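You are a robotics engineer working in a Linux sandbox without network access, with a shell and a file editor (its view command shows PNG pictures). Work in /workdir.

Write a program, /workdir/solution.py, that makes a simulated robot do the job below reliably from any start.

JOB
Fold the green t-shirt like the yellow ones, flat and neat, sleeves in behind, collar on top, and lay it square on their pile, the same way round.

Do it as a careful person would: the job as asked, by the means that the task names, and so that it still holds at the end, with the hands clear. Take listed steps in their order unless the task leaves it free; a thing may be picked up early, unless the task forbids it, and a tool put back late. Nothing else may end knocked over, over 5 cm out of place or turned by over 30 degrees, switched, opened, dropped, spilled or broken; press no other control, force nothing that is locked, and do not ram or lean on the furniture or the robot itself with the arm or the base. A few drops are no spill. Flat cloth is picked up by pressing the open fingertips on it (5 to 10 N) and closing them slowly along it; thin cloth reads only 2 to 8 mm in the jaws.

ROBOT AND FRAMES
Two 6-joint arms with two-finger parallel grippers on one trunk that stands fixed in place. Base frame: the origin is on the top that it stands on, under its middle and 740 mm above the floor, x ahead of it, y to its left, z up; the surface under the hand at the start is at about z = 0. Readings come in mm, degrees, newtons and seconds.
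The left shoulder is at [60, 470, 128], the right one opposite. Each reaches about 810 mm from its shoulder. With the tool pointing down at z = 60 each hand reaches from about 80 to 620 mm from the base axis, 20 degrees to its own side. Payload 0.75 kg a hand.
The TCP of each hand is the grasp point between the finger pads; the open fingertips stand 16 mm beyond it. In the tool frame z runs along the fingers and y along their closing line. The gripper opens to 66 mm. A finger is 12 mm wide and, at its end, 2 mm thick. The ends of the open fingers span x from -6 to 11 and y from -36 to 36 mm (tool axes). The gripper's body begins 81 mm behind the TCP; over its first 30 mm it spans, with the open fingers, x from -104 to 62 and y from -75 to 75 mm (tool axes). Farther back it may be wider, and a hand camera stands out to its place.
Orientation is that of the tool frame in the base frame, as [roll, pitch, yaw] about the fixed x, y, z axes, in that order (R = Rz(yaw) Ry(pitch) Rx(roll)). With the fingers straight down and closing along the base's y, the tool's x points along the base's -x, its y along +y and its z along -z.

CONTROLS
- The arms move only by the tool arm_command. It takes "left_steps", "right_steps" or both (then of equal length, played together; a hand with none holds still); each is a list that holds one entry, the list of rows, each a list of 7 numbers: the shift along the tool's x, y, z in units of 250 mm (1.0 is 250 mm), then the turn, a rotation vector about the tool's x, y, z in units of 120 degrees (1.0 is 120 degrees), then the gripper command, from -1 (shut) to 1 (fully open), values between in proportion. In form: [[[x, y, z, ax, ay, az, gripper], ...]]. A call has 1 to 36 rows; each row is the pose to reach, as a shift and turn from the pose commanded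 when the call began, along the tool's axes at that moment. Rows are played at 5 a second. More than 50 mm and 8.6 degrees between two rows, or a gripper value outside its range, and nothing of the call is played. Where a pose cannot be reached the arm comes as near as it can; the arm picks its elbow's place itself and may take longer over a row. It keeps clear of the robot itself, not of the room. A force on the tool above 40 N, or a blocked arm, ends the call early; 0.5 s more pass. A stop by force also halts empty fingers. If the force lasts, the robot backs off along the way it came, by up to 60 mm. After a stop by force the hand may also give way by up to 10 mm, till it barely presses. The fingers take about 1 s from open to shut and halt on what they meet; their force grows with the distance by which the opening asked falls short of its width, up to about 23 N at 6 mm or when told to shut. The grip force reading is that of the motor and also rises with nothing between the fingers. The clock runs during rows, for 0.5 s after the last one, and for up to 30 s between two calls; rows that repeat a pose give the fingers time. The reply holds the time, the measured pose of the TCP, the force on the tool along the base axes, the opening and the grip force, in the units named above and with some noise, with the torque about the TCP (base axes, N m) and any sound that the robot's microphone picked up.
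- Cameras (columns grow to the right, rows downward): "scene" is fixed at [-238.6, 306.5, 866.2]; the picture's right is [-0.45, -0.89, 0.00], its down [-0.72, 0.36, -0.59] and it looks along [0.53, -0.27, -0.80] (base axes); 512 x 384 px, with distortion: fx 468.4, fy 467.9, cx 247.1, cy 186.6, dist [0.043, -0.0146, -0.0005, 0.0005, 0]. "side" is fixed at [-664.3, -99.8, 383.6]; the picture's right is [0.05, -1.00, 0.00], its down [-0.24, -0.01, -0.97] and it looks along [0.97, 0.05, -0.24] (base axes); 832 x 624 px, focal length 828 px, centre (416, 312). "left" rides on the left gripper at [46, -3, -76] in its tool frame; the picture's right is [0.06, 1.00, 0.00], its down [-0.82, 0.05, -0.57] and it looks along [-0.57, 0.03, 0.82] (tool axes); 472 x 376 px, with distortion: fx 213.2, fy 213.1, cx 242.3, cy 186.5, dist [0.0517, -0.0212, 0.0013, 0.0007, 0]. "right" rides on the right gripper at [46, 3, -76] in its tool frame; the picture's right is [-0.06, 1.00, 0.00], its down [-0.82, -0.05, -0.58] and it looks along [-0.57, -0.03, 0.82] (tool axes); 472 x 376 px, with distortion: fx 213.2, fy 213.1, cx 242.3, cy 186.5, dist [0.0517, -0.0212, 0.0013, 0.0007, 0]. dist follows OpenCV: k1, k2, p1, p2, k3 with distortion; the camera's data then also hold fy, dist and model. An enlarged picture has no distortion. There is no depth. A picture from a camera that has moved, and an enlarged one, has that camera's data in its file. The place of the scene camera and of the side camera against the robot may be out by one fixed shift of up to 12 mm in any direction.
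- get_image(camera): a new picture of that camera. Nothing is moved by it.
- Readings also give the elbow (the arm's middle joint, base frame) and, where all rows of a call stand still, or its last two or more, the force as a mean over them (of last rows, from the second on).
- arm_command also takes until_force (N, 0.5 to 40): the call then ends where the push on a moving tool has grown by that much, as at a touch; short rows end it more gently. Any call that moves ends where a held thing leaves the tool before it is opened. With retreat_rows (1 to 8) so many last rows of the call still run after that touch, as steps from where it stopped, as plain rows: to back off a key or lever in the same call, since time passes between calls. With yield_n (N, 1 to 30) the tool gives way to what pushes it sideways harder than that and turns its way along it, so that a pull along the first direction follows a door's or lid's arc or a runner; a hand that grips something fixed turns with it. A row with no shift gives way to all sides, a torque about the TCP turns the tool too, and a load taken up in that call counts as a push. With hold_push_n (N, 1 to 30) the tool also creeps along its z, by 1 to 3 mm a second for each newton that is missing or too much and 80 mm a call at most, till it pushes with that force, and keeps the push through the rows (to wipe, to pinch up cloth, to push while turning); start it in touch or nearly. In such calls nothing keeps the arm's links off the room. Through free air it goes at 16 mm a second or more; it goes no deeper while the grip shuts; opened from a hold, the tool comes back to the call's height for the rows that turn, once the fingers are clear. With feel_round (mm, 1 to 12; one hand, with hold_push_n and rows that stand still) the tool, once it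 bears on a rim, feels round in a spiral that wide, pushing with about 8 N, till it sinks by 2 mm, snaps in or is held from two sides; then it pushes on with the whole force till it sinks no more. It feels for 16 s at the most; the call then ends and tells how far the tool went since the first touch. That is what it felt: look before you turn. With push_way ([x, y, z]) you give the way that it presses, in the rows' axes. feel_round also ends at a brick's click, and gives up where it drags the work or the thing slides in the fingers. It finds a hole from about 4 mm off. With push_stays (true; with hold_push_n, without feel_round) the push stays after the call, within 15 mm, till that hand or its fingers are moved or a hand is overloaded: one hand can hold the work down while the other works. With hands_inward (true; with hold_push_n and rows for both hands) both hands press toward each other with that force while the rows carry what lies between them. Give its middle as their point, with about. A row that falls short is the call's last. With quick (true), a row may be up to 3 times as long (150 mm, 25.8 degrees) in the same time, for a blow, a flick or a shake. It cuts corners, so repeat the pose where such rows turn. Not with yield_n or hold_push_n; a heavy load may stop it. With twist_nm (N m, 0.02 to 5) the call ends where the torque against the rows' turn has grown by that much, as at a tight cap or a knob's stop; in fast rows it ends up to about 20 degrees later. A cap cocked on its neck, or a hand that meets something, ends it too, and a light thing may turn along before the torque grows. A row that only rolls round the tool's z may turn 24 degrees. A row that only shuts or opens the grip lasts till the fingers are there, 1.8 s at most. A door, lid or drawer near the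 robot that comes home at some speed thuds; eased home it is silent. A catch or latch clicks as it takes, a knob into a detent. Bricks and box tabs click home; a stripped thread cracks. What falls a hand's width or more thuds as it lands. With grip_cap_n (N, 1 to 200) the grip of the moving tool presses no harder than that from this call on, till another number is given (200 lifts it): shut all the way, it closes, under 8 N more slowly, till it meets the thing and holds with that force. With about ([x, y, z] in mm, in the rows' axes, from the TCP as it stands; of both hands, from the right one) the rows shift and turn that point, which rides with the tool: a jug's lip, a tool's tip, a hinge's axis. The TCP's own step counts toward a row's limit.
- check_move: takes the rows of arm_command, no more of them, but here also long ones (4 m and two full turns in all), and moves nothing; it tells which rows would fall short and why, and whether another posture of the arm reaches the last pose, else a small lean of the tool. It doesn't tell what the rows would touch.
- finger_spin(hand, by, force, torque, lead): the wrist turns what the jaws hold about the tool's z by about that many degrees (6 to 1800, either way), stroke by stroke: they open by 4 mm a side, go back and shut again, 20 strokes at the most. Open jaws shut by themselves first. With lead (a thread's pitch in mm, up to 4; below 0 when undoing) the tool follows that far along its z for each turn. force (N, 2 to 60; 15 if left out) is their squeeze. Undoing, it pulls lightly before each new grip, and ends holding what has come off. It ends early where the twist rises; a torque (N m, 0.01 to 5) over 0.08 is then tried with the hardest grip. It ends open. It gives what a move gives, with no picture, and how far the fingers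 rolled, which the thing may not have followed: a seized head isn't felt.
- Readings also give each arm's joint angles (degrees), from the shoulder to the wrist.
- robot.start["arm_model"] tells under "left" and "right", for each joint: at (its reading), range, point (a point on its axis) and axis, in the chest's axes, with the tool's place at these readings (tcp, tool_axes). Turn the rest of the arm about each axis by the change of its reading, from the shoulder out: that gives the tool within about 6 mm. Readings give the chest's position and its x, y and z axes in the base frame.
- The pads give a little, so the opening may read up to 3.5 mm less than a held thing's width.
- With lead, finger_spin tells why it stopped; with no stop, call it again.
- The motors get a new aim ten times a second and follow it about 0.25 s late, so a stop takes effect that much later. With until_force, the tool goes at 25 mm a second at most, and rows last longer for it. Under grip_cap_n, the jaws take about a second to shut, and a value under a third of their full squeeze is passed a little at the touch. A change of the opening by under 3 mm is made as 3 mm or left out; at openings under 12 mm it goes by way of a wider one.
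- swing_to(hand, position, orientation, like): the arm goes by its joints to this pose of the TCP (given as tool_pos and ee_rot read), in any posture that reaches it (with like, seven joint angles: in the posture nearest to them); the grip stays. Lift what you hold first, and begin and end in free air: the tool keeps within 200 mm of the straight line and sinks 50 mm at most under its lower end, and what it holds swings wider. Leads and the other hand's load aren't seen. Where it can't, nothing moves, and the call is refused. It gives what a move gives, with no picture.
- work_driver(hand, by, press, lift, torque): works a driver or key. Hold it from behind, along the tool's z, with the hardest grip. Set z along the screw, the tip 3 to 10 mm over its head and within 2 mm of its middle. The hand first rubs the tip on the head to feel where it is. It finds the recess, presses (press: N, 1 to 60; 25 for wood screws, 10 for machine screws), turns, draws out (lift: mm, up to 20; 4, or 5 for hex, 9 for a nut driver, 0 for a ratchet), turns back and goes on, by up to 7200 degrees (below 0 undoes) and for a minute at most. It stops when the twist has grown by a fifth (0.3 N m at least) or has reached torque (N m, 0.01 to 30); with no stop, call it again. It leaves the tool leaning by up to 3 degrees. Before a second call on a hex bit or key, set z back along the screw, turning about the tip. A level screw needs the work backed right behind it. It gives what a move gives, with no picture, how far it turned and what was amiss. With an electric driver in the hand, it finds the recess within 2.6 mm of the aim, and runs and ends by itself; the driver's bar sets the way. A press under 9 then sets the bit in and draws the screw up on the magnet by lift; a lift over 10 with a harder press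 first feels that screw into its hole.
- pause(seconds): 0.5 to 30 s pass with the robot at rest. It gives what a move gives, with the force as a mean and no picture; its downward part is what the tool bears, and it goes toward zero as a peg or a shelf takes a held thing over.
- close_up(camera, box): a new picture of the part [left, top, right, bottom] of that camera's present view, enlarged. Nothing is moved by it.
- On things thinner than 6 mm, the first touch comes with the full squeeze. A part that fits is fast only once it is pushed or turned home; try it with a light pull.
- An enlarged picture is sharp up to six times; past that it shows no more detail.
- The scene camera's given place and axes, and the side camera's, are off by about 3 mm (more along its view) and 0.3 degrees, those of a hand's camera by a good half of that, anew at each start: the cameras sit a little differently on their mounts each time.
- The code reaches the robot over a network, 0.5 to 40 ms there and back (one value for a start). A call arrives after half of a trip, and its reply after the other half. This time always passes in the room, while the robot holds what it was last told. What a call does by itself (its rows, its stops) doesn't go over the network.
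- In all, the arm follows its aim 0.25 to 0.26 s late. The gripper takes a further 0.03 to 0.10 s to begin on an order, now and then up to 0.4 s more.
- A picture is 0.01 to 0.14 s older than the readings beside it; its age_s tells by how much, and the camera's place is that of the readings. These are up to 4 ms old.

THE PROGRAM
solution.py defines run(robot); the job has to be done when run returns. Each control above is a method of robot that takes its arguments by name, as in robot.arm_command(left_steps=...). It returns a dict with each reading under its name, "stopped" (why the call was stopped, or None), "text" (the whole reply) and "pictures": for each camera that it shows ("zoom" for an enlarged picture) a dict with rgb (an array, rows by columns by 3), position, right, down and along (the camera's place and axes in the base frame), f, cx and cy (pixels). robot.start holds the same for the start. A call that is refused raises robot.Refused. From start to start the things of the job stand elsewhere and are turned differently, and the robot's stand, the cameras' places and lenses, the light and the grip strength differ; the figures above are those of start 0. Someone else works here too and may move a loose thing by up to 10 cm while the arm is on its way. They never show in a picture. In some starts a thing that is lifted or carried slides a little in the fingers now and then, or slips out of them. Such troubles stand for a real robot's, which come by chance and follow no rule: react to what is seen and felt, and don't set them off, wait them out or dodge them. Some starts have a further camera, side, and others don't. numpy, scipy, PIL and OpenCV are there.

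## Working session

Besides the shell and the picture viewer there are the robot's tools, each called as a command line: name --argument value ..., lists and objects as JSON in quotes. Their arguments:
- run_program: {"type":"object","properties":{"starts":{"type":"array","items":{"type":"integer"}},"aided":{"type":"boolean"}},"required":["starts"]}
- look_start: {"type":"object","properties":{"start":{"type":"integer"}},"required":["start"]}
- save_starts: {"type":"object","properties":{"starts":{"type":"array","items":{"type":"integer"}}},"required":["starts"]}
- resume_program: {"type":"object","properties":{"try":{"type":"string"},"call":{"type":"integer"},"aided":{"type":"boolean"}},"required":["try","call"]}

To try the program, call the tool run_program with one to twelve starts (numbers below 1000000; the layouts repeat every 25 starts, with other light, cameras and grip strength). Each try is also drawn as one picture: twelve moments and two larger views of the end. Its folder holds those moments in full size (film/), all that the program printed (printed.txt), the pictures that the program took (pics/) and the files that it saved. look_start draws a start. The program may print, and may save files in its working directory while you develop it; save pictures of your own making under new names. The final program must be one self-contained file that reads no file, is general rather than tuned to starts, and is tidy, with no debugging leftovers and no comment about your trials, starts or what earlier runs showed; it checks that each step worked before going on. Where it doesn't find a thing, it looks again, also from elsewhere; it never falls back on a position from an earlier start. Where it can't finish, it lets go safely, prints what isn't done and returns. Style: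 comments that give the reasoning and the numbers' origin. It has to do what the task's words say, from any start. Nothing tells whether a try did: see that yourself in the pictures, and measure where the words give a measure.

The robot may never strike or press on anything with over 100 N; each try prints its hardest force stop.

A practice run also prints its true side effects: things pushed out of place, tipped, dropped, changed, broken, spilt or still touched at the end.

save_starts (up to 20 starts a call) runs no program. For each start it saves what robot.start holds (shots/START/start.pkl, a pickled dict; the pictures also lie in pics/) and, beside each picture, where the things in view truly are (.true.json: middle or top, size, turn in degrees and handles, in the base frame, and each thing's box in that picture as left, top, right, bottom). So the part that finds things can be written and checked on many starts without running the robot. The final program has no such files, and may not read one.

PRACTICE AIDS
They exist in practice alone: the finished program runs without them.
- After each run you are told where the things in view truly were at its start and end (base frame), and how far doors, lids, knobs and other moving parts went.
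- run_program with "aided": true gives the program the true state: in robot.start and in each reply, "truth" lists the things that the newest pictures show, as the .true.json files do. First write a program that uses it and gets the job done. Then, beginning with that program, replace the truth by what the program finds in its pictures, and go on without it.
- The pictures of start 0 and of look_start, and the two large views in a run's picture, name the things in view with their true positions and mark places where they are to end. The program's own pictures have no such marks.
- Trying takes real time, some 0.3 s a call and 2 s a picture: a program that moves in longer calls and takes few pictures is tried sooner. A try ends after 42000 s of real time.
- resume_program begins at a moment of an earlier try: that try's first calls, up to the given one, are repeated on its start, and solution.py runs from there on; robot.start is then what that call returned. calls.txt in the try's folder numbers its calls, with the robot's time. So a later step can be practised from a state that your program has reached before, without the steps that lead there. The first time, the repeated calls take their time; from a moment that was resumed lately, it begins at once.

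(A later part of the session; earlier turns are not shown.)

```bash
cd /workdir; cat solution.py | sed -n 1,520p
```

```text
"""Fold the green t-shirt like the yellow ones and lay it on their pile.

Units: mm, degrees, base frame.
"""
import contextlib
import itertools

import cv2
import numpy as np
from scipy import ndimage, optimize, special
from scipy.spatial.transform import Rotation as Rot

HANDS = L, R = 'left', 'right'
SIDE, OTHER = {L: 1, R: -1}, {L: R, R: L}


class Setback(Exception):
    """A step did not work; the shirt has to be looked at anew."""


class Blocked(Setback):
    """A move was not begun, because it is out of reach or its way is not free."""


def demand(condition, complaint):
    if not condition:
        raise Setback(complaint)


def unit(degrees):
    return np.array([np.cos(np.radians(degrees)), np.sin(np.radians(degrees))])


def heading(v):
    return float(np.degrees(np.arctan2(v[1], v[0])))


def wrap(degrees, period=360):
    return (degrees + period / 2) % period - period / 2


def norm(v):
    return np.linalg.norm(v, axis=-1)


def at(xy, z):
    return np.array([xy[0], xy[1], z], float)


def placed(points, origin, turn):
    """Plane points, turned about zero and then shifted to origin."""
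    c, s = unit(turn)
    return np.asarray(points, float) @ np.array([[c, s], [-s, c]]) + origin


def along(points, spacing=8.):
    """Evenly spread points on a line through the given ones."""
    return np.vstack([np.linspace(a, b, int(norm(np.subtract(b, a)) / spacing) + 1, endpoint=False)
                      for a, b in zip(points, points[1:])])


class Lie:
    """How a thing lies: the origin and heading of its own frame on the table."""

    def __init__(self, origin, turn):
        self.origin, self.turn = origin, turn

    def world(self, points):
        return placed(points, self.origin, self.turn)

    def own(self, points):
        return placed(points - self.origin, 0, -self.turn)

# ---------------------------------------------------------------- kinematics
# Lengths and joint ranges are those of robot.start["arm_model"]. The upper arm is bent, so the
# line from shoulder to elbow leans 11.3 degrees more than the shoulder joint reads.
SHOULDER = {h: np.array([60., 470. * SIDE[h], 128.]) for h in HANDS}
UPPER_ARM, FOREARM, HAND, CRANK = 305.9, 300., 200., 11.3
# The elbow is kept 20 degrees short of straight, where the arm would crawl.
JOINT_MIN = np.array([-175, -104, 22, -175, -105, -175])
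JOINT_MAX = np.array([175, 70, 178, 175, 126, 175])
OPEN, FINGERTIP = 66., 16.    # full opening; how far the fingertips stand beyond the TCP


def rot_y(degrees):
    c, s = unit(degrees)
    return np.array([[c, 0, s], [0, 1, 0], [-s, 0, c]])


def rot_z(degrees):
    c, s = unit(degrees)
    return np.array([[c, -s, 0], [s, c, 0], [0, 0, 1]])


def forward(hand, q):
    """TCP and tool axes (as columns) at the joint angles q."""
    base = rot_z(q[0])
    fore = base @ rot_y(q[1] + q[2])
    axes = fore @ rot_z(q[3]) @ rot_y(q[4]) @ rot_z(q[5])
    elbow = SHOULDER[hand] + UPPER_ARM * (base @ rot_y(q[1] + CRANK))[:, 2]
    return elbow + FOREARM * fore[:, 2] + HAND * axes[:, 2], axes


def inverse(hand, pos, axes):
    """Joint angles (elbow up) for a pose of the TCP, or None where it is out of reach."""
    wrist = pos - HAND * axes[:, 2] - SHOULDER[hand]
    out = np.hypot(wrist[0], wrist[1])
    span = np.hypot(out, wrist[2])
    if not 60 < span < UPPER_ARM + FOREARM:
        return None
    at_shoulder = np.arccos((UPPER_ARM ** 2 + span ** 2 - FOREARM ** 2) / (2 * UPPER_ARM * span))
    at_elbow = np.arccos((UPPER_ARM ** 2 + FOREARM ** 2 - span ** 2) / (2 * UPPER_ARM * FOREARM))
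    q0 = heading(wrist)
    q1 = np.degrees(np.arctan2(out, wrist[2]) - at_shoulder) - CRANK
    q2 = 180 - np.degrees(at_elbow) + CRANK
    rest = (rot_z(q0) @ rot_y(q1 + q2)).T @ axes
    q3 = wrap(heading(rest[:2, 2]), 180)
    rest = rot_z(q3).T @ rest
    return np.array([q0, q1, q2, q3, heading(rest[[2, 0], 2]), heading(rest[1, [1, 0]])])


def wrist_too_straight(q):
    """With the tool in line with the forearm the wrist would have to spin round, so it stays 12 degrees bent."""
    along_forearm, across = unit(q[4])
    return heading((along_forearm, across * unit(q[3])[0])) < 12


def in_reach(q):
    """Whether these joint angles keep 2 degrees off the stops, with the wrist bent."""
    return min((q - JOINT_MIN).min(), (JOINT_MAX - q).min()) > 2 and not wrist_too_straight(q)


def joint_angles(hand, reading):
    """The six moving joints as forward() counts them; the left arm's rolls read mirrored."""
    q = np.array(reading[hand + '_joint angles'], float)[[0, 1, 3, 4, 5, 6]]
    q[[0, 3, 5]] *= -SIDE[hand]
    return q


def azimuth(hand, pos):
    return heading(np.subtract(pos[:2], SHOULDER[hand][:2]))


def turned(axes, rotvec_degrees):
    return cv2.Rodrigues(np.radians(np.float64(rotvec_degrees)))[0] @ axes


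def tool_axes(yaw, lean=(0, 0)):
    """Fingers down and closing across the heading yaw, then leant by so many degrees to x and y."""
    return turned(rot_z(yaw) @ rot_y(180), (lean[1], -lean[0], 0))

# -------------------------------------------------------------------- moving
GRIP = 20.    # N; asked for as a force, the grip is as firm on a thin wad as on a thick one


class Pose:
    """Where a hand's fingertips are to be, its yaw and lean (see tool_axes), and its opening."""

    def __init__(self, tip, yaw, lean=(0, 0), opening=OPEN):
        self.tip, self.lean = np.array(tip, float), np.array(lean, float)
        self.yaw, self.opening = yaw, opening

    def but(self, **changes):
        return Pose(**{**vars(self), **changes})

    def moved(self, xy=(0, 0), z=0., **changes):
        return self.but(tip=self.tip + at(xy, z), **changes)

    def toward(self, other, part):
        return Pose(**{k: v + (vars(other)[k] - v) * part for k, v in vars(self).items()})


class Arms:
    """Moves the hands through poses of the base frame and keeps track of what was commanded."""

    def __init__(self, robot):
        self.robot, self.reading = robot, robot.start
        self.offsets, self.room = {h: np.zeros(6) for h in HANDS}, None
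        self.commanded = {h: self.read_pose(h) for h in HANDS}
        self.pose = {h: Pose(self.tip(h), heading(-self.commanded[h][1][:2, 0]), opening=self.width(h))
                     for h in HANDS}

    def read_pose(self, hand):
        return (np.array(self.reading[hand + '_tool_pos'], float),
                Rot.from_euler('xyz', self.reading[hand + '_ee_rot'], degrees=True).as_matrix())

    def tip(self, hand):
        """Where the fingertips truly are: the reading, corrected by the joints' offsets."""
        q = joint_angles(hand, self.reading)
        tcp, axes = forward(hand, q + self.offsets[hand])
        return self.read_pose(hand)[0] + tcp - forward(hand, q)[0] + FINGERTIP * axes[:, 2]

    def width(self, hand):
        return self.reading[hand + '_gripper_width']

    def holds(self, hand):
        """Empty jaws shut to 0.0; the thinnest pinch of cloth reads over a millimetre."""
        return self.pose[hand].opening == 0 and self.width(hand) > 0.6

    def body(self, hand):
        return body(hand, joint_angles(hand, self.reading) + self.offsets[hand])

    def clearance(self, bodies):
        gaps = [self.room.clearance(balls) for balls in bodies.values()] if self.room else []
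        return min([gap_between(*bodies.values())] + gaps)

    def joints_for(self, hand, pose, most_tilt=130):
        """Joint readings for a pose. The tool tilts outward to get high or far, and inward to bend the wrist."""
        upright, across = tool_axes(pose.yaw, pose.lean), at(unit(azimuth(hand, pose.tip) - 90), 0)
        tilt, swing = 0., 3.
        while abs(tilt) <= most_tilt and abs(swing) > .3:
            axes = turned(upright, tilt * across)
            q = inverse(hand, pose.tip - FINGERTIP * axes[:, 2], axes)
            if q is not None:
                q -= self.offsets[hand]
                if in_reach(q):
                    return q
            if (q is not None and wrist_too_straight(q)) == (swing > 0):
                swing /= -2
            tilt += swing
        return None

    def gets_to(self, hand, tip):
        """Whether a hand reaches a point with 3 mm to spare, and keeps off its own turret there."""
        way = azimuth(hand, tip)
        return (norm((tip - SHOULDER[hand])[:2]) > TURRET + 25
                and self.joints_for(hand, Pose(tip + at(3 * unit(way), 0), way)) is not None)

    def move(self, *legs, step=45., **touch):
        """Go through the legs (hand -> Pose; 'step' -> mm a row) on straight lines, both hands at once."""
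        hands = [h for h in HANDS if any(h in leg for leg in legs)]
        if not hands:
            return
        now, aims = dict(self.pose), []
        for leg in legs:
            end = {h: leg.get(h, now[h]) for h in hands}
            count = max(max(norm(end[h].tip - now[h].tip) / leg.get('step', step),
                            norm(at(end[h].lean - now[h].lean, end[h].yaw - now[h].yaw)) / 7.5)
                        for h in hands)
            count = max(int(np.ceil(count)), 1)
            aims += [{h: now[h].toward(end[h], k / count) for h in hands} for k in range(1, count + 1)]
            now = end
        rows = self.rows_for(aims)
        for first in range(0, len(rows), 36):
            self.play(rows[first:first + 36], touch)

    def open_in_place(self, hands):
        self.play([{h: (*self.commanded[h], self.pose[h].but(opening=OPEN)) for h in hands}], {})

    def rows_for(self, aims):
        """hand -> (TCP, axes, Pose) for each row, with rows added where a step would be too long."""
        rows, last = [], dict(self.commanded)
        bodies = {h: self.body(h) for h in HANDS}
        # A hand that is already too close to something may still move away from it.
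        least = min(self.clearance(bodies) - 5, -5)
        for aim in aims:
            goal = {}
            for hand, pose in aim.items():
                q = self.joints_for(hand, pose)
                if q is None:
                    raise Blocked(f'the {hand} hand cannot reach {pose.tip.round()}')
                goal[hand], bodies[hand] = forward(hand, q), body(hand, q + self.offsets[hand])
            if self.clearance(bodies) < least:
                raise Blocked('the way of a hand is not free')
            shift = {h: goal[h][0] - last[h][0] for h in aim}
            turn = {h: Rot.from_matrix(goal[h][1] @ last[h][1].T).as_rotvec(degrees=True) for h in aim}
            count = 1 + int(max(max(norm(shift[h]) / 49.5, norm(turn[h]) / 8.5) for h in aim))
            for part in np.arange(1, count + 1) / count:
                rows.append({h: (last[h][0] + part * shift[h], turned(last[h][1], part * turn[h]), aim[h])
                             for h in aim})
            last = goal
        return rows

    def play(self, rows, touch):
        steps = {}
        for hand in rows[0]:
            origin, frame = self.commanded[hand]
            steps[hand + '_steps'] = [[
                [*map(float, frame.T @ (pos - origin) / 250),
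                 *map(float, Rot.from_matrix(frame.T @ axes).as_rotvec(degrees=True) / 120),
                 float(np.clip(2 * pose.opening / OPEN - 1, -1, 1))]
                for pos, axes, pose in (row[hand] for row in rows)]]
        try:
            self.reading = self.robot.arm_command(**steps, **touch, grip_cap_n=GRIP)
        except self.robot.Refused as refusal:
            raise Blocked(str(refusal)) from refusal
        # Lag and friction leave a hand up to 30 mm off its aim; more than that is a row that fell short.
        short = ('out of reach' in self.reading['text']
                 or max(norm(self.read_pose(h)[0] - rows[-1][h][0]) for h in rows[0]) > 45)
        if not (self.reading['stopped'] or short):
            for hand, (pos, axes, pose) in rows[-1].items():
                self.commanded[hand], self.pose[hand] = (pos, axes), pose
            return
        reached = min(rows, key=lambda row: sum(norm(self.read_pose(h)[0] - row[h][0]) for h in row))
        for hand, (pos, axes, pose) in reached.items():
            # A stop makes the reading the new aim; a touch on the way down leaves the aim on that way.
            self.commanded[hand] = (at(pos, self.read_pose(hand)[0][2]), axes) if touch else self.read_pose(hand)
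            self.pose[hand] = pose.but(tip=self.tip(hand))
        raise Setback(self.reading['stopped'] or 'a hand fell short of its aim')

# ------------------------------------------------------------------- cameras
class View:
    """One picture and the place of its camera."""

    def __init__(self, camera, picture, reading):
        self.camera, self.rgb = camera, picture['rgb']
        self.focal = np.array([picture['f'], picture.get('fy') or picture['f']], float)
        self.centre = np.array([picture['cx'], picture['cy']], float)
        self.dist = np.array(np.zeros(5) if picture.get('dist') is None else picture['dist'], float)
        self.given = (np.array(picture['position'], float),
                      np.array([picture[k] for k in ('right', 'down', 'along')], float).T)
        self.pos, self.axes = self.given
        self.clear = np.ones(self.rgb.shape[:2], np.uint8)
        if camera in HANDS:
            self.joints = joint_angles(camera, reading)
            tcp, tool = forward(camera, self.joints)
            self.mount = tool.T @ (self.pos - tcp), tool.T @ self.axes
            self.hide_fingers(reading[camera + '_gripper_width'])

    def hide_fingers(self, opening):
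        """Blank the hand's own fingers: two wedges from the fingertips to the picture's rim."""
        rows, cols = self.clear.shape
        offset, axes = self.mount
        for side in (-1, 1):
            tip = (np.array([0, side * (opening / 2 - 7), 16]) - offset) @ axes
            u, v = tip[:2] / tip[2] * self.focal + self.centre - (0, 26)
            inner = u + side * 0.3 * (rows - v) * (opening > 15)
            wedge = [(u, v), (u + side * cols, v + 10), (u + side * cols, rows), (inner, rows)]
            cv2.fillPoly(self.clear, [np.int32(wedge)], 0)

    def correct(self, error):
        """Place the camera by its error: turn (3), shift (3) and the arm's joint offsets (6)."""
        pos, axes = self.given
        if self.camera in HANDS:
            tcp, tool = forward(self.camera, self.joints + error[6:])
            pos, axes = tcp + tool @ self.mount[0], tool @ self.mount[1]
        self.pos = pos + axes @ error[3:6]
        self.axes = axes @ turned(np.eye(3), error[:3])

    def pixels(self, points):
        """Where points show in the picture; far outside it for those that are not in view."""
        p = ((points - self.pos) @ self.axes).astype(np.float32)
        depth = np.maximum(p[..., 2], 1)
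        x, y = p[..., 0] / depth, p[..., 1] / depth
        r2 = np.minimum(x * x + y * y, 9)
        k1, k2, p1, p2, k3 = self.dist.astype(np.float32)
        gain = 1 + r2 * (k1 + r2 * (k2 + r2 * k3))
        uv = np.stack([x * gain + 2 * p1 * x * y + p2 * (r2 + 2 * x * x),
                       y * gain + 2 * p2 * x * y + p1 * (r2 + 2 * y * y)], -1)
        uv = (uv * self.focal + self.centre).astype(np.float32)
        uv[(p[..., 2] < 1) | (r2 > 2.6)] = -1000    # beyond the corners the lens model folds back
        return uv

    def rays(self, uv):
        """Unit rays through pixels, in the camera's own axes."""
        matrix = np.array([[self.focal[0], 0, self.centre[0]],
                           [0, self.focal[1], self.centre[1]], [0, 0, 1]])
        xy = cv2.undistortPoints(np.float64(uv).reshape(-1, 1, 2), matrix, self.dist).reshape(-1, 2)
        ray = np.c_[xy, np.ones(len(xy))]
        return ray / norm(ray)[:, None]

    def sample(self, points):
        """The colours at a grid of points, and which of these points are in the clear picture."""
        uv = self.pixels(points)
        rgb = cv2.remap(self.rgb, uv, None, cv2.INTER_LINEAR, borderMode=cv2.BORDER_REPLICATE)
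        return rgb.astype(np.float32), cv2.remap(self.clear, uv, None, cv2.INTER_NEAREST) > 0


def plane(xs, ys, zs):
    """A grid of points; one of the three coordinates is a single number."""
    return np.stack(np.meshgrid(xs, ys, zs, indexing='ij'), -1).squeeze().astype(np.float32)


def landmarks(view, grid):
    """SIFT features of a view that is first flattened on a plane, so that all views look alike."""
    rgb, seen = view.sample(grid)
    seen = cv2.erode(np.uint8(seen & (rgb.max(-1) > 40)), np.ones((7, 7), np.uint8))
    # Blue shows wood grain and mortar best; the logarithm evens out the cameras' brightness.
    grey = np.uint8(np.clip(70 * np.log(rgb @ np.float32([.15, .3, .75]) + 10) - 140, 0, 255))
    keys, looks = cv2.SIFT_create(600, contrastThreshold=0.008).detectAndCompute(grey, seen)
    if len(keys) < 3:
        return None
    spots = np.float32([k.pt for k in keys])[:, None]
    points = cv2.remap(grid, spots, None, cv2.INTER_LINEAR)[:, 0]
    return points, view.rays(view.pixels(points)), looks


def matches(views, grid, gate):
    """Pairs of like features at most gate apart on the plane: view, view, ray, ray in each row."""
    marks = [(i, m) for i, m in enumerate(landmarks(v, grid) for v in views) if m]
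    found = [np.zeros((0, 8))]
    for n, (i, (points_i, rays_i, looks_i)) in enumerate(marks):
        for j, (points_j, rays_j, looks_j) in marks[:n]:
            unlike = (looks_i ** 2).sum(1)[:, None] + (looks_j ** 2).sum(1) - 2 * looks_i @ looks_j.T
            apart = (points_i ** 2).sum(1)[:, None] + (points_j ** 2).sum(1) - 2 * points_i @ points_j.T
            unlike[apart > gate ** 2] = 1e6
            best = unlike.argmin(1)
            first, second = np.partition(unlike, 1, axis=1)[:, :2].T
            # Lowe's ratio test (0.7, squared), and each must be the other's best match.
            ok = (first < 0.5 * second) & (first < 220 ** 2)
            ok &= unlike.argmin(0)[best] == np.arange(len(best))
            found.append(np.c_[np.tile((i, j), (ok.sum(), 1)), rays_i[ok], rays_j[best[ok]]])
    return np.vstack(found)


def calibrate(views, wall):
    """Find each camera's error (see View.correct) by making all views agree with each other.

    The hands' cameras are turned by degrees against their readings, which is centimetres on the
    table. A constant offset in each joint explains that, and it tells where the fingers truly are.
    """
    cameras = sorted({v.camera for v in views})
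    # Spreads to be expected: mounts as the robot's data give them, joints as far as they are off.
    hand = [.2] * 3 + [1.5] * 3 + [1.2, .7, .7, 3, 3, 4]
    fixed = [.25] * 3 + [5.] * 3
    spreads = [hand if c in HANDS else fixed for c in cameras]
    cuts, spread = np.cumsum([len(s) for s in spreads]), np.r_[np.concatenate(spreads), 30.]

    def apply(x):
        errors = dict(zip(cameras, np.split(x, cuts)))
        for view in views:
            view.correct(errors[view.camera])
        return errors

    def misfit(x, pairs, on_wall):
        """How far, as an angle in hand-camera pixels, the two rays of each pair miss each other."""
        apply(x)
        pos, axes = np.array([v.pos for v in views]), np.array([v.axes for v in views])
        i, j = pairs[:, :2].astype(int).T
        a = np.einsum('nij,nj->ni', axes[i], pairs[:, 2:5])
        b = np.einsum('nij,nj->ni', axes[j], pairs[:, 5:8])
        base = pos[j] - pos[i]
        skew = (base * np.cross(a, b)).sum(1) / np.sqrt(
            (np.cross(base, a) ** 2 + np.cross(base, b) ** 2).sum(1) + 1)
        # Features on the wall must also meet in its plane; those on the table may be at any height.
        far_a = (wall + x[-1] - pos[i, 0]) / np.maximum(a[:, 0], .05)
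        far_b = (wall + x[-1] - pos[j, 0]) / np.maximum(b[:, 0], .05)
        gap = (a * far_a[:, None] - b * far_b[:, None] - base)[:, 1:]
        gap *= (2 * np.clip(np.minimum(a[:, 0], b[:, 0]), .3, 1) / (far_a + far_b))[:, None]
        return 213 * np.where(on_wall[:, None], gap, np.c_[skew, 0 * skew])

    x = np.zeros(len(spread))
    # A second round on the corrected views needs only a narrow gate, which keeps like bricks apart.
    for gate, scales in ((110, (20, 20, 10, 10, 5, 5, 3, 3, 2, 2)), (25, (3, 2, 1.5, 1.5, 1, 1))):
        apply(x)
        across = np.arange(-800, 800, 2.5)
        behind = matches(views, plane(wall + x[-1], across, np.arange(0, 600, 2.5)), gate)
        below = matches(views, plane(np.arange(-200, wall, 2.5), across, 10), gate + 15)
        pairs = np.vstack([behind, below])
        on_wall = np.arange(len(pairs)) < len(behind)
        for scale in scales:    # Gauss-Newton; false matches lose weight as the scale narrows
            miss = misfit(x, pairs, on_wall)
            slope = np.stack([(misfit(x + step, pairs, on_wall) - miss).ravel() / 1e-3
                              for step in 1e-3 * np.eye(len(x))], 1)
            weight = np.repeat((1 + (norm(miss) / scale) ** 2) ** -2, 2) / max(scale, 1.5) ** 2
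            x -= np.linalg.solve(slope.T @ (slope * weight[:, None]) + np.diag(spread ** -2),
                                 slope.T @ (weight * miss.ravel()) + x / spread ** 2)
    agreeing = int((norm(misfit(x, pairs, on_wall)) < 1).sum())
    return apply(x), agreeing


# -------------------------------------------------------------------- seeing
CELL = 2.5    # mm; about what a hand camera resolves from 450 mm up
MAP_X, MAP_Y = np.arange(-160, 800, CELL), np.arange(-560, 660, CELL)
FOLDED, THICK = np.array([229., 189.]), 21.    # length, width and thickness of a folded yellow shirt


def cells(points):
    """Row and column of plane points in a map of the table."""
    return (np.asarray(points, float) - (MAP_X[0], MAP_Y[0])) / CELL


def spots(mask):
    """The plane points of the set cells of a map."""
    return np.argwhere(mask) * CELL + (MAP_X[0], MAP_Y[0])


def outline_of(mask):
    return spots(mask & ~ndimage.binary_erosion(mask))


def lookup(table_map, points):
    return ndimage.map_coordinates(table_map, np.moveaxis(cells(points), -1, 0), order=1, mode='nearest')


def filled(polygon):
    mask = np.zeros((len(MAP_X), len(MAP_Y)), np.uint8)
    cv2.fillPoly(mask, [np.int32(np.round(16 * cells(polygon)[:, ::-1]))], 1, shift=4)
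    return mask > 0


def signed_distance(mask):
    """mm to the outline of a mask, below zero inside it."""
    outside, inside = (cv2.distanceTransform(np.uint8(m), cv2.DIST_L2, cv2.DIST_MASK_PRECISE)
                       for m in (~mask, mask))
    return CELL * np.where(mask, .5 - inside, outside - .5)


def largest(mask, thinnest=3, share=1.):
    """The largest patch of a mask and those with at least that share of its area.

    They come without holes and without parts thinner than so many cells.
    """
    mask = cv2.morphologyEx(np.uint8(mask), cv2.MORPH_OPEN, np.ones((thinnest, thinnest), np.uint8))
    outlines = cv2.findContours(mask, cv2.RETR_EXTERNAL, cv2.CHAIN_APPROX_SIMPLE)[0]
    areas = [cv2.contourArea(outline) for outline in outlines]
    kept = [outline for outline, area in zip(outlines, areas) if area >= share * max(areas)]
    return cv2.drawContours(np.zeros_like(mask), kept, -1, 1, -1) > 0


def tone(rgb):
    """Hue (0 red, 1 yellow), less its rise with brightness. It parts table, wall and yellow shirts."""
    return (rgb[..., 1] - rgb[..., 2]) / np.maximum(rgb[..., 0] - rgb[..., 2], 1) - 0.0016 * rgb[..., 0]


def saturation(rgb):
    return 1 - rgb.min(-1) / np.maximum(rgb.max(-1), 1)


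def table_look(view):
```

```bash
cd /workdir; cat solution.py | sed -n 520,1060p
```

```text
def table_look(view):
    """Tone, saturation and red of the table in a view: cast and exposure differ among pictures."""
    rgb, seen = view.sample(plane(np.arange(-50, 560, 10), np.arange(-400, 400, 10), 0))
    wood = rgb[seen & (saturation(rgb) > .3) & (rgb[..., 0] > np.maximum(rgb[..., 1], 100))]
    if len(wood) < 50:
        return None
    # The tone is taken below the median, since a part of these samples may lie on the yellow shirts.
    return np.percentile(tone(wood), 40), np.median(saturation(wood)), np.median(wood[:, 0])


def greenness(rgb, table=None):
    """+1 on the shirt, -1 off it: nothing else on the table is more green than both red and blue."""
    excess = (rgb[..., 1] - np.maximum(rgb[..., 0], rgb[..., 2] + 3)) / (rgb[..., 1] + 10)
    return np.clip(excess / 0.08, -1, 1)


def yellowness(rgb, table):
    """The yellow shirts' tone lies 0.13 to 0.2 above the table's; dark pixels have no sure tone."""
    score = np.clip((tone(rgb) - table[0] - 0.08) / 0.03, -1, 1)
    vivid = (saturation(rgb) > 0.65 * table[1]) & (rgb[..., 0] > np.maximum(rgb[..., 1], 110))
    return np.where(vivid, score, -1)


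def drabness(rgb, table):
    """The basket has under 0.65 of the table's saturation or, in its own shadow, of its brightness."""
    likeness = np.minimum(saturation(rgb) / table[1], rgb[..., 0] / table[2])
    return np.where(greenness(rgb) < 1, np.clip((.71 - likeness) / .06, -1, 1), -1)


def bareness(rgb, table):
    """The wall's tone lies 0.12 below the table's, and the wall is darker."""
    return np.clip((tone(rgb) + 0.0016 * (rgb[..., 0] - 200) - table[0] + 0.12) / 0.04, -1, 1)


def fuse(views, measure, height, before=None):
    """A map of a measure (-1 to 1) on the level plane at that height; 0 where nothing was seen.

    An earlier map counts as much as a hand's view at 50 degrees from the vertical.
    """
    grid = plane(MAP_X, MAP_Y, height)
    total, weights = (np.zeros(grid.shape[:2]), 1e-5) if before is None else (4e-3 * before, 4e-3)
    for view in views:
        table = table_look(view)
        if table is None and measure is not greenness:
            continue
        rgb, seen = view.sample(grid)
        score = measure(rgb, table)
        # The robot is black or dark grey: it hides the table rather than tells about it.
        bright = rgb.max(-1)
        robot = (bright < 30) | ((bright < 110) & (saturation(rgb) < .3)) | (rgb[..., 2] > rgb[..., 1])
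        seen &= ~(robot & (score < .5))
        # Near and steep views count most: they are the sharpest and err least with height.
        ray = grid - np.float32(view.pos)
        far2 = (ray * ray).sum(-1)
        weight = seen * (view.focal[0] ** 2 * ray[..., 2] ** 4 / far2 ** 3) ** 1.5
        total, weights = total + weight * score, weights + weight
    return np.float32(total / weights)


def far_edge(views):
    """x of the table's far edge, where the wall begins."""
    profile = fuse(views, bareness, 0)[:, abs(MAP_Y + 80) < 260].mean(1)
    return MAP_X[np.cumsum(profile * (MAP_X > 350)).argmax()]


def shading(view, grid):
    """Fine shading without the overall brightness, and where it is in view."""
    rgb, seen = view.sample(grid)
    light = np.log(rgb.sum(-1) + 20)
    return cv2.GaussianBlur(light, (0, 0), 1) - cv2.GaussianBlur(light, (0, 0), 4), seen


class Pile(Lie):
    """The top yellow shirt: its middle, the heading of its collar and the height of its top."""

    def __init__(self, views, known=None):
        self.top = known.top if known else 2 * THICK
        self.find_outline(views, known.turn if known else 0)
        if known:
            return
        steep = [v for v in views if v.camera in HANDS
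                 and norm(v.pos[:2] - self.origin) < 1.2 * (v.pos[2] - self.top)]
        # The collar is the only marked shading on the shirt; it lies a third of a shirt below the top.
        level = max(np.arange(15., 100, 2), key=lambda z: self.agreement(steep, z))
        self.top = THICK * round(level / THICK + 1 / 3)
        self.find_outline(views, 0)
        marks, count = 0, 1e-3
        for texture, seen in (shading(view, self.grid(level)) for view in steep):
            seen = ndimage.binary_erosion(seen, iterations=6, border_value=1)
            marks, count = marks + (abs(texture) * seen).sum(1), count + seen.sum(1)
        thirds = np.array_split(marks / count, 3) if steep else [np.zeros(1)] * 3
        if thirds[0].mean() > thirds[2].mean():
            self.find_outline(views, self.turn + 180)

    def find_outline(self, views, facing):
        yellow = fuse(views, yellowness, self.top - THICK / 3)
        core = largest(cv2.GaussianBlur(yellow, (0, 0), 1) > 0, 15)
        # The core is free of streaks of light grain; the collar's tips lie within 15 mm of it.
        points = spots(largest((yellow > 0) & (signed_distance(core) < 15)))
        demand(len(points) * CELL ** 2 > 100 ** 2, 'the yellow pile is not in view')
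        _, size, turn = cv2.minAreaRect(np.float32(points))
        self.turn = wrap(facing + wrap(turn + 90 * (size[1] > size[0]) - facing, 180))
        low, high = np.percentile(placed(points, 0, -self.turn), (.3, 99.7), axis=0)
        # Its shaded round edges are not seen as yellow, nor are the slender ends of the collar's tips.
        low, high = low - (2, 5), high + (11, 5)
        self.whole = high[0] - low[0] > FOLDED[0] - 14 and abs(high[1] - low[1] - FOLDED[1]) < 14
        # Where only the scene camera sees the near end, that end's face seems to add to the length.
        low[0] = max(low[0], high[0] - FOLDED[0] - 3)
        self.origin = placed((low + high) / 2, 0, self.turn)

    def grid(self, height):
        """Points on the shirt, 30 mm in from its edges."""
        half = FOLDED / 2 - 30
        grid = plane(np.arange(-half[0], half[0], 1.5), np.arange(-half[1], half[1], 1.5), height)
        grid[..., :2] = self.world(grid[..., :2])
        return grid

    def agreement(self, views, height):
        """How well the views' shading coincides at that height; it is best at the true top."""
        layers = [np.clip(texture, -.05, .05) * seen
                  for texture, seen in (shading(v, self.grid(height)) for v in views)]
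        return (sum(layers) ** 2 - sum(layer ** 2 for layer in layers)).sum() if layers else 0

    def outline(self):
        return self.world(FOLDED / 2 * [(1, 1), (-1, 1), (-1, -1), (1, -1)])


# ------------------------------------------------------------------ the room
# Balls (x, y, z, radius in the tool frame) that hold fingers, rail, camera, bracket and wrist.
BALLS = np.array([(0, 0, -8, 24), (0, 22, -48, 24), (0, -22, -48, 24), (0, 48, -100, 30),
                  (0, -48, -100, 30), (36, 0, -100, 32), (-40, 0, -100, 32), (-80, 0, -100, 28),
                  (0, 0, -150, 45), (0, 0, -200, 48)], float)
# The robot's mast leans back from a post at the origin. Radii and heights as the cameras show them.
MAST, MAST_SLOPE, POST, POST_TOP, BASKET_RIM = 28., .33, 48., 110., 72.
ARM_FOOT, TURRET, TURRET_TOP = 115., 65., 200.    # each arm stands on a plate and turns on a turret
# How far from its shoulder a hand gets: upright, to pinch, and leaning, to put cloth down.
REACH, LONG_REACH, NEAREST = 610., 700., 185.


def body(hand, q):
    """Middles and radii of the balls round a hand and its forearm at the joint angles q."""
    tcp, axes = forward(hand, q)
    wrist, along = tcp - HAND * axes[:, 2], (rot_z(q[0]) @ rot_y(q[1] + q[2]))[:, 2]
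    forearm = wrist - np.outer((60, 120, 180, 240), along)
    return np.vstack([tcp + BALLS[:, :3] @ axes.T, forearm]), np.r_[BALLS[:, 3], [42] * 4]


def gap_between(one, other):
    return (norm(one[0][:, None] - other[0]) - one[1][:, None] - other[1]).min()


class Room:
    """What the shirt and the hands must keep clear of: wall, basket, pile and the robot's feet."""

    def __init__(self, views):
        self.far, self.pile = far_edge(views), Pile(views)
        self.drab = fuse(views, drabness, BASKET_RIM)
        self.to_basket = np.full(self.drab.shape, 1000.)
        self.update(views)

    def update(self, views):
        """Find pile and basket anew, for they may have been moved, and map the free part of the table."""
        with contextlib.suppress(Setback):
            pile = Pile(views, self.pile)
            if pile.whole:
                self.pile = pile
        # At the rim's height, the foot of the wall shows up to 40 mm before the table's edge.
        ahead = ((MAP_X > 200) & (MAP_X < self.far - 45))[:, None] & (abs(MAP_Y) < 530)
        drab = cv2.GaussianBlur(fuse(views, drabness, BASKET_RIM, self.drab), (0, 0), 2)
        basket = largest((drab > 0) & ahead, 35)
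        if basket.any():
            self.to_basket = signed_distance(basket)
        table = plane(MAP_X, MAP_Y, 0)[..., :2]
        self.to_pile = signed_distance(filled(self.pile.outline()))
        # Dragged cloth takes the pile along, and the basket turns it over. Behind the post the table may end.
        self.free = np.min([self.to_basket - 15, self.to_pile - 5, self.far - table[..., 0], table[..., 0] + POST,
                            norm(table) - POST] + [norm(table - SHOULDER[h][:2]) - ARM_FOOT for h in HANDS], 0)

    def ground(self, xy, doubt):
        """Height of what the cloth lies on at this point; within doubt of the pile's edge, the table."""
        return self.pile.top if lookup(self.to_pile, [xy])[0] < -doubt else 0.

    def clearance(self, balls):
        """How far a body keeps off wall, basket and robot, and all but its fingers off pile and table."""
        middles, radii = balls
        xy, z = middles[:, :2], middles[:, 2]
        mast = np.hypot(xy[:, 0] + MAST_SLOPE * np.maximum(z - POST_TOP, 0), xy[:, 1]) - MAST
        solid = np.min([self.far + 12 - xy[:, 0], np.maximum(lookup(self.to_basket, xy), z - BASKET_RIM),
                        np.maximum(norm(xy) - POST, z - POST_TOP), mast]
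                       + [np.maximum(norm(xy - SHOULDER[h][:2]) - TURRET, z - TURRET_TOP) for h in HANDS], 0)
        below = np.minimum(np.maximum(lookup(self.to_pile, xy), z - self.pile.top), z)
        return min((solid - radii).min(), (below - radii)[3:].min())

    def access(self, hand, xy, reach=REACH):
        """By how many mm points on the table lie within the part where this hand can work."""
        out = norm(xy - SHOULDER[hand][:2])
        return np.min([reach - out, out - NEAREST, self.far - 50 - xy[..., 0], norm(xy) - POST - 25,
                       lookup(self.to_basket, xy) - 50], 0)

    def place(self, outline, visits, headings, curtain=None):
        """Origin and heading that give an outline the most room, with its visits in reach.

        A visit is a hand, a point in the outline's frame and that hand's reach there. The curtain
        (hand -> point) is where the cloth hangs down before it is laid, between mast and wall.
        """
        rim = along(np.vstack([outline, outline[:1]]), 30)
        cover = np.vstack([rim] + [rim.mean(0) + part * (rim[::2] - rim.mean(0)) for part in (.25, .6)])
        origins = plane(np.arange(90, self.far, 7.5), np.arange(-400, 400, 7.5), 0)[..., :2].reshape(-1, 2)
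        options = []
        for turn in headings:
            margins = [lookup(self.free, origins[:, None] + placed(cover, 0, turn)).min(1)]
            # Cloth may brush a thing but a hand must get there: its margins count double.
            margins += [2 * self.access(hand, origins + placed(point, 0, turn), reach)
                        for hand, point, reach in visits]
            if curtain:
                hanging = origins[:, None] + placed(along(list(curtain.values()), 30), 0, turn)
                margins.append(np.maximum(hanging[..., 0], abs(hanging[..., 1])).min(1) - POST)
                for hand, point in curtain.items():
                    top = origins + placed(point, 0, turn)
                    out = norm(top - SHOULDER[hand][:2])
                    margins += [2 * (LONG_REACH - out), 2 * (out - 120), 2 * (self.far - 25 - top[:, 0])]
            score = -special.logsumexp(-np.array(margins) / 10, axis=0)    # a soft minimum
            options.append((score.max(), turn, score.argmax()))
        _, turn, best = max(options)
        return Lie(origins[best].astype(float), turn)


# -------------------------------------------------------------------- skills
# Fingertips (x, y, z), yaw and lean of the right hand; the left one mirrors it. The tour shows
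# wall and table from varied wrist angles, for the calibration. From the first lookout a hand sees
# the table under it and, between its fingers, the middle; from the second it sees the middle whole.
TOUR = [(380, -170, 190, 45, 0), (330, -130, 160, 75, 20), (190, -210, 280, 140, 0),
        (190, -220, 290, 65, 0), (350, -300, 290, -5, 0), (340, -230, 300, 40, 0)]
LOOKOUTS = [(380, -300, 330, 90, 0), (380, -240, 350, 90, 22)]
# The leans to choose from for a hand that holds cloth; x is away from its shoulder.
LEANS = np.array([(0, 0)] + [size * unit(way) for size in range(15, 110, 15)
                             for way in range(0, 360, 30) if size <= 60 or unit(way)[0] > .4])
CLOTH = 4.       # thickness of the shirt lying flat, back and front together
PRESS = 5.       # at 400 mm from its shoulder an arm gives 1.5 N a mm, so this presses with about 8 N
JAWS = 30.       # opening for a pinch: it takes in a corner and little else
ROOMY = 25.      # a gap that leaves room for the arms' lag and for the cameras' error


def mirrored(hand, x, y, z, yaw, lean):
    return Pose((x, -y * SIDE[hand], z), -yaw * SIDE[hand], lean * unit(-yaw * SIDE[hand]))


def green_mask(views, height=CLOTH):
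    """The map of the shirt. A hand that hides a part of it may cut it into patches, a hand's width apart."""
    mask = largest(fuse(views, greenness, height) > 0, share=.1)
    demand(mask.sum() * CELL ** 2 > 50 ** 2, 'the green shirt is not in view')
    return mask & (signed_distance(largest(mask)) < 250)


def crowding(gap):
    """The cost of a gap: nothing where it is roomy, steeply more as it closes."""
    return (np.maximum(ROOMY - gap, 0) / 8) ** 2 + 10 * np.maximum(3 - gap, 0)


class Skills:
    """Looking, pinching, carrying and letting go."""

    def __init__(self, robot):
        self.robot, self.arms, self.errors = robot, Arms(robot), {}
        self.room, self.views = None, []
        self.tried = []    # points of the shirt as it now lies, at which it was taken to no avail

    def pictures(self, *cameras):
        views = []
        for camera in cameras:
            picture = self.robot.get_image(camera=camera)['pictures'][camera]
            views.append(View(camera, picture, self.arms.reading))
            if camera in self.errors:
                views[-1].correct(self.errors[camera])
        return views

    def enlarged(self, view, points):
        """An enlarged picture of these points, by a camera that still is where it took that view."""
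        uv = view.pixels(points)
        box = np.r_[uv.min(0), uv.max(0)]
< truncated lines 281-285 >
...errors[view.camera])
        return [zoom]

    def go(self, poses):
        """Take empty hands to poses: straight, or by a detour, or one after the other.

        The still row at the end lets the arms settle, for a picture is older than its readings.
        """
        now = {h: self.arms.pose[h] for h in poses}
        up = {h: p.moved(z=max(120 - p.tip[2], 0)) for h, p in now.items()}
        ahead = {h: p.but(tip=np.maximum(p.tip, (240, -np.inf, 200))) for h, p in now.items()}
        back = {h: p.moved(-110 * unit(azimuth(h, p.tip))) for h, p in up.items()}
        routes = [[up, poses], [up, ahead, poses], [back, poses]]
        routes += [[{h: via[h]} for h in order for via in (detour, poses)]
                   for detour in (up, ahead, back) for order in itertools.permutations(poses)]
        for route in routes:
            with contextlib.suppress(Blocked):
                return self.arms.move(*route, poses)
        raise Blocked('a hand finds no free way')

    def view_from(self, poses):
        self.go(poses)
        return self.pictures(*poses)

    def get_bearings(self):
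        """Calibrate the hands and their cameras, and find wall, basket and pile; if need be, from elsewhere."""
        for shift, rise in (((0, 0), 0), ((-30, 0), 40), ((20, 0), 20)):
            with contextlib.suppress(Setback):
                self.errors, views = {}, []
                for stop in TOUR + LOOKOUTS:
                    views += self.view_from({h: mirrored(h, *stop).moved(shift, rise) for h in HANDS})
                views += self.pictures('scene')
                # The wall stands about a finger's width behind the table's edge.
                self.errors, agreeing = calibrate(views, far_edge(views) + 15)
                demand(agreeing >= 100, 'the cameras do not agree with each other')
                self.room = self.arms.room = Room(views)
                self.arms.offsets = {h: self.errors[h][6:] for h in HANDS}
                return
        raise Setback('the table and the yellow pile could not be made out')

    def free_hands(self):
        return [h for h in HANDS if self.arms.pose[h].opening > 0]

    def rest(self, *hands):
        home = {h: mirrored(h, *LOOKOUTS[0]) for h in hands}
        self.go({h: p for h, p in home.items() if norm(p.tip - self.arms.pose[h].tip) > 1})

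    def survey(self):
        """Look at the table with the free hands."""
        hands = self.free_hands()
        self.rest(*hands)
        self.views = self.pictures('scene', *hands)
        self.views += self.view_from({h: mirrored(h, *LOOKOUTS[1]) for h in hands})

    def look_at(self, hand, xy, distance=330.):
        """A picture that has this point amid its clear band, as steep as the arm can make it."""
        yaw = azimuth(hand, xy)
        for lean in range(0, 60, 5):
            # The camera is 92 mm behind the fingertips and 46 mm beside them; the band
            # above the fingers has its middle 10 degrees ahead of the tool's axis.
            camera = at(xy, 0) - distance * tool_axes(yaw, (lean + 10) * unit(yaw))[:, 2]
            pose = Pose(camera + tool_axes(yaw, lean * unit(yaw)) @ (-46, 0, 92), yaw, lean * unit(yaw))
            if self.arms.joints_for(hand, pose, 0) is not None:
                with contextlib.suppress(Blocked):
                    return self.view_from({hand: pose})
        return []

    def postures(self, hand, tip, opening, yaw, roll=0.):
        """Poses in which to pinch at tip, as (cost, pose, body), best first.

        The jaws should close across yaw. Leaning about their closing line keeps both tips on the
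        cloth and adds reach; turning off yaw does too, and both make room for the other hand.
        The wrist must be able to roll on by so many degrees while it holds the cloth.
        """
        found, straight = [], azimuth(hand, tip)
        for turn, lean in itertools.product(range(-180, 180, 15), range(-30, 60, 10)):
            off, twist = wrap(turn, 180), wrap(yaw + turn - straight)
            if max(abs(twist), abs(twist + roll)) > 150 or abs(off) > 60:
                continue
            pose = Pose(tip, straight + twist, lean * unit(straight + twist), opening)
            joints = [self.arms.joints_for(hand, pose.moved(z=z), 0) for z in (20, -10)]
            if all(q is not None for q in joints):
                balls = body(hand, joints[1] + self.arms.offsets[hand])
                cost = (off / 20) ** 2 + (lean / 25) ** 2 + ((twist + roll / 2) / 100) ** 2
                cost += ((pose.yaw - self.arms.pose[hand].yaw) / 250) ** 2    # no half turn for a slight gain
                found.append((cost + crowding(self.room.clearance(balls) + 10), pose, balls))
        if not found:
            raise Blocked(f'the {hand} hand cannot reach {np.round(tip)}')
        return sorted(found, key=lambda option: option[0])[:30]

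    def aim(self, finders, jaws, height, doubt):
        """The best poses for the finders' points that keep the two hands clear of each other."""
        mask, options = green_mask(self.views, height), {h: [(0, None, self.arms.body(h))] for h in HANDS}
        for hand, find in finders.items():
            point, *turns = find(mask)
            options[hand] = self.postures(hand, at(point, self.room.ground(point, doubt)), jaws, *turns)
        pair = min(itertools.product(*options.values()),
                   key=lambda p: p[0][0] + p[1][0] + crowding(gap_between(p[0][2], p[1][2])))
        return {h: option[1] for h, option in zip(HANDS, pair) if h in finders}

    def pinch(self, finders, jaws=JAWS, height=CLOTH, press=PRESS, least=0.):
        """Pinch the cloth, so that at least that thickness of it is in the jaws.

        A finder (one for each hand) gives a point and a yaw, and maybe a roll, from the shirt's map.
        """
        for harder, doubt in ((0, 0), (2.5, 15), (5, 15)):
            # A last look from close by sharpens the aim, and shows if the shirt was moved meanwhile.
            planned = self.aim(finders, jaws, height, doubt)
            self.views += self.view_from({h: p.moved(-1.8 * p.lean, 130, opening=OPEN)
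                                          for h, p in planned.items()})
            self.nip(self.aim(finders, jaws, height, doubt), press + harder)
            finders = {h: find for h, find in finders.items()
                       if not self.arms.holds(h) or self.arms.width(h) < least}
            if not finders:
                return
            self.release(*finders)
            self.survey()
        self.tried += [planned[h].tip[:2] for h in finders]
        raise Setback('the cloth could not be pinched')

    def nip(self, poses, press):
        """Press the open fingertips on the cloth, shut them along it and lift it a little."""
        arms = self.arms
        arms.move({h: p.moved(z=55) for h, p in poses.items()},
                  {'step': 20, **{h: p.moved(z=16) for h, p in poses.items()}})
        # Friction holds each hand some millimetres off its aim, and will do so again on the way down.
        lags = {h: np.clip(arms.tip(h) - arms.pose[h].tip, (-8, -8, -2), (8, 8, 14)) for h in poses}
        poses = {h: p.but(tip=p.tip - lags[h]) for h, p in poses.items()}
        with contextlib.suppress(Setback):    # thick cloth stops the fingers early
            arms.move({'step': 9, **poses})
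        # A longer arm is softer; a short one already presses enough where it has touched.
        give = {h: np.interp(norm((p.tip - SHOULDER[h])[:2]), (250, 400, 800), (0, 1, 2)) for h, p in poses.items()}
        poses = {h: p.but(tip=at(p.tip, arms.tip(h)[2] - lags[h][2] - press * give[h])) for h, p in poses.items()}
        shut = {h: p.but(opening=0) for h, p in poses.items()}
        legs = [poses, shut, shut]
        for _ in range(3):
            try:
                return arms.move(*legs, {'step': 15, **{h: p.moved(z=40) for h, p in shut.items()}})
            except Setback as stop:
                if 'passed its limit' in str(stop):    # go on from where that hand has eased off to
                    shut.update({h: p.but(tip=arms.tip(h) - (0, 0, 2)) for h, p in shut.items() if h in str(stop)})
                    legs = [shut, shut]
                elif 'left the tool' in str(stop):    # so it seems when a pleat gives way between the jaws
                    legs = [shut] * (len(legs) > 1)
                else:
                    raise

    def leanings(self, hand, pose, wish):
        """The leans with which a hand reaches a pose: the poses, their costs and their bodies."""
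        found = []
        for lean in placed(LEANS, 0, azimuth(hand, pose.tip)):
            q = self.arms.joints_for(hand, pose.but(lean=lean), 9)
            if q is not None:
                balls = body(hand, q + self.arms.offsets[hand])
                cost = (norm(lean - wish) / (20 if any(wish) else 35)) ** 2 + (q[3] / 70) ** 2
                cost += crowding(self.room.clearance(balls))
                found.append((pose.but(lean=lean), cost, balls))
        if not found:
            raise Blocked(f'the {hand} hand cannot reach {pose.tip.round()}')
        return list(zip(*found))

    def path_through(self, stations):
        """Poses at most 150 mm apart through the stations. The jaws turn as the cloth does."""
        def facing(tips):
            return heading(tips[L] - tips[R]) if len(tips) == 2 else azimuth(*next(iter(tips.items())))

        path = [{h: self.arms.pose[h] for h in stations[0]}]
        for station in stations:
            start = {h: p.tip for h, p in path[-1].items()}
            count = 1 + int(max(norm(station[h] - start[h]) for h in start) / 150)
            for part in np.arange(1, count + 1) / count:
                tips = {h: start[h] + part * (station[h] - start[h]) for h in start}
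                turn = wrap(facing(tips) - facing({h: p.tip for h, p in path[-1].items()}))
                # The wrist rolls 175 degrees either way; leaning may use up the last 35 of them.
                path.append({h: p.but(tip=tips[h], yaw=np.clip(p.yaw + turn, azimuth(h, tips[h]) - 140,
                                                               azimuth(h, tips[h]) + 140))
                             for h, p in path[-1].items()})
        return path[1:]

    def guide(self, *stations, step=40., lean=(0, 0)):
        """Take the held cloth through stations (hand -> fingertips), and check that it is still held.

        Each hand in turn gets the smooth run of leans that is nearest to lean and clear of the other hand.
        """
        hands, path = list(stations[0]), self.path_through(stations)
        options = {h: [self.leanings(h, poses[h], lean) for poses in path] for h in hands}
        bodies = {h: [None if h in hands else self.arms.body(h)] * len(path) for h in HANDS}
        for hand in hands + hands[:-1]:
            total, leans, came_from = np.zeros(1), [self.arms.pose[hand].lean], []
            for (poses, costs, balls), other in zip(options[hand], bodies[OTHER[hand]]):
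                before, leans = leans, np.array([p.lean for p in poses])
                steps = total + (norm(leans[:, None] - before) / 22) ** 2
                came_from.append(steps.argmin(1))
                total = steps.min(1) + costs + [crowding(gap_between(b, other)) if other else 0 for b in balls]
            best = total.argmin()
            for n in reversed(range(len(path))):
                path[n][hand], _, bodies[hand][n] = (column[best] for column in options[hand][n])
                best = came_from[n][best]
        self.arms.move(*path, step=step)
        for hand in hands:
            if not self.arms.holds(hand):
                raise Setback(f'the {hand} hand has lost the cloth')

    def lags(self):
        """What the hands now lag in height and, both alike, along the taut cloth between them."""
        arms = self.arms
        lags = {h: np.clip(arms.tip(h) - arms.pose[h].tip, -15, 15) for h in HANDS}
        line = at(unit(heading(arms.pose[L].tip - arms.pose[R].tip)), 0)
        return {h: (0, 0, lags[h][2]) + line * (line @ (lags[L] + lags[R])) / 2 for h in HANDS}

    def carry(self, aims):
        """Take both hands up to the aims, rising first so that the cloth is not dragged over things.

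        They turn about their middle, and keep the cloth as taut all the way as it is to be there.
        """
        now, stations = {h: self.arms.pose[h].tip for h in HANDS}, []
        middles = np.array([(tips[L] + tips[R])[:2] / 2 for tips in (now, aims)])
        spans = np.array([(tips[L] - tips[R])[:2] for tips in (now, aims)])
        turn = wrap(heading(spans[1]) - heading(spans[0]))
        for part, rise in ((.1, .35), (.35, .75), (.7, .95), (1, 1)):
            middle = middles[0] + part * (middles[1] - middles[0])
            z = {h: now[h][2] + rise * (aims[h] - now[h])[2] for h in HANDS}
            half = unit(heading(spans[0]) + part * turn) * np.sqrt(norm(spans[1]) ** 2 - (z[L] - z[R]) ** 2) / 2
            stations.append({h: at(middle + SIDE[h] * half, z[h]) for h in HANDS})
        self.guide(*stations, step=45)

    def release(self, *hands):
        """Make up for the way that friction has cost, open, and rise slowly so that the cloth drops off."""
        arms = self.arms
        lags = {h: np.clip(arms.pose[h].tip - arms.tip(h), -8, 8)[:2] for h in hands}
        if len(hands) == 2:    # what the taut cloth holds them back by is no lag
            across = unit(heading(arms.pose[L].tip - arms.pose[R].tip))
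            lags = {h: lags[h] - across * (across @ (lags[h] - lags[OTHER[h]])) / 2 for h in hands}
        there = {h: arms.pose[h].moved(lags[h]) for h in hands}
        opened = {h: p.but(opening=max(JAWS, p.opening)) for h, p in there.items()}
        for back in (.7, 0):    # along the fingers or, if that way is not free, straight up
            with contextlib.suppress(Blocked):
                risen = {h: p.moved(-back * p.lean, 40) for h, p in opened.items()}
                return arms.move(there, opened, {'step': 20, **risen})
        arms.open_in_place(hands)

    def pat(self, hand, tip, yaw, stroke):
        """Press the nearly shut fingers toward tip, on a slant, till they push with 12 N; then raise them."""
        pose = self.postures(hand, tip, 4., yaw)[0][1]
        self.go({hand: pose.moved(-stroke, 65)})
        self.arms.move({hand: pose.moved(-stroke, 48)})
        with contextlib.suppress(Setback):
            self.arms.move({hand: pose}, step=12, until_force=12)
        self.arms.move({hand: pose.moved(z=70)}, step=30)


# ----------------------------------------------------------------- the shirt
# Its own frame: a runs from the hem to the collar, b to the left of that. The left half of its
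# outline was measured on the shirt lying flat.
HEM, CUFF, SLEEVE = np.array([(0., 156.), (238., 197.), (312., 247.)])
SEAM, COLLAR_TIP, NAPE = np.array([(380., 152.), (423., 52.), (411., 20.)])
MIRROR = np.array([1, -1])
```

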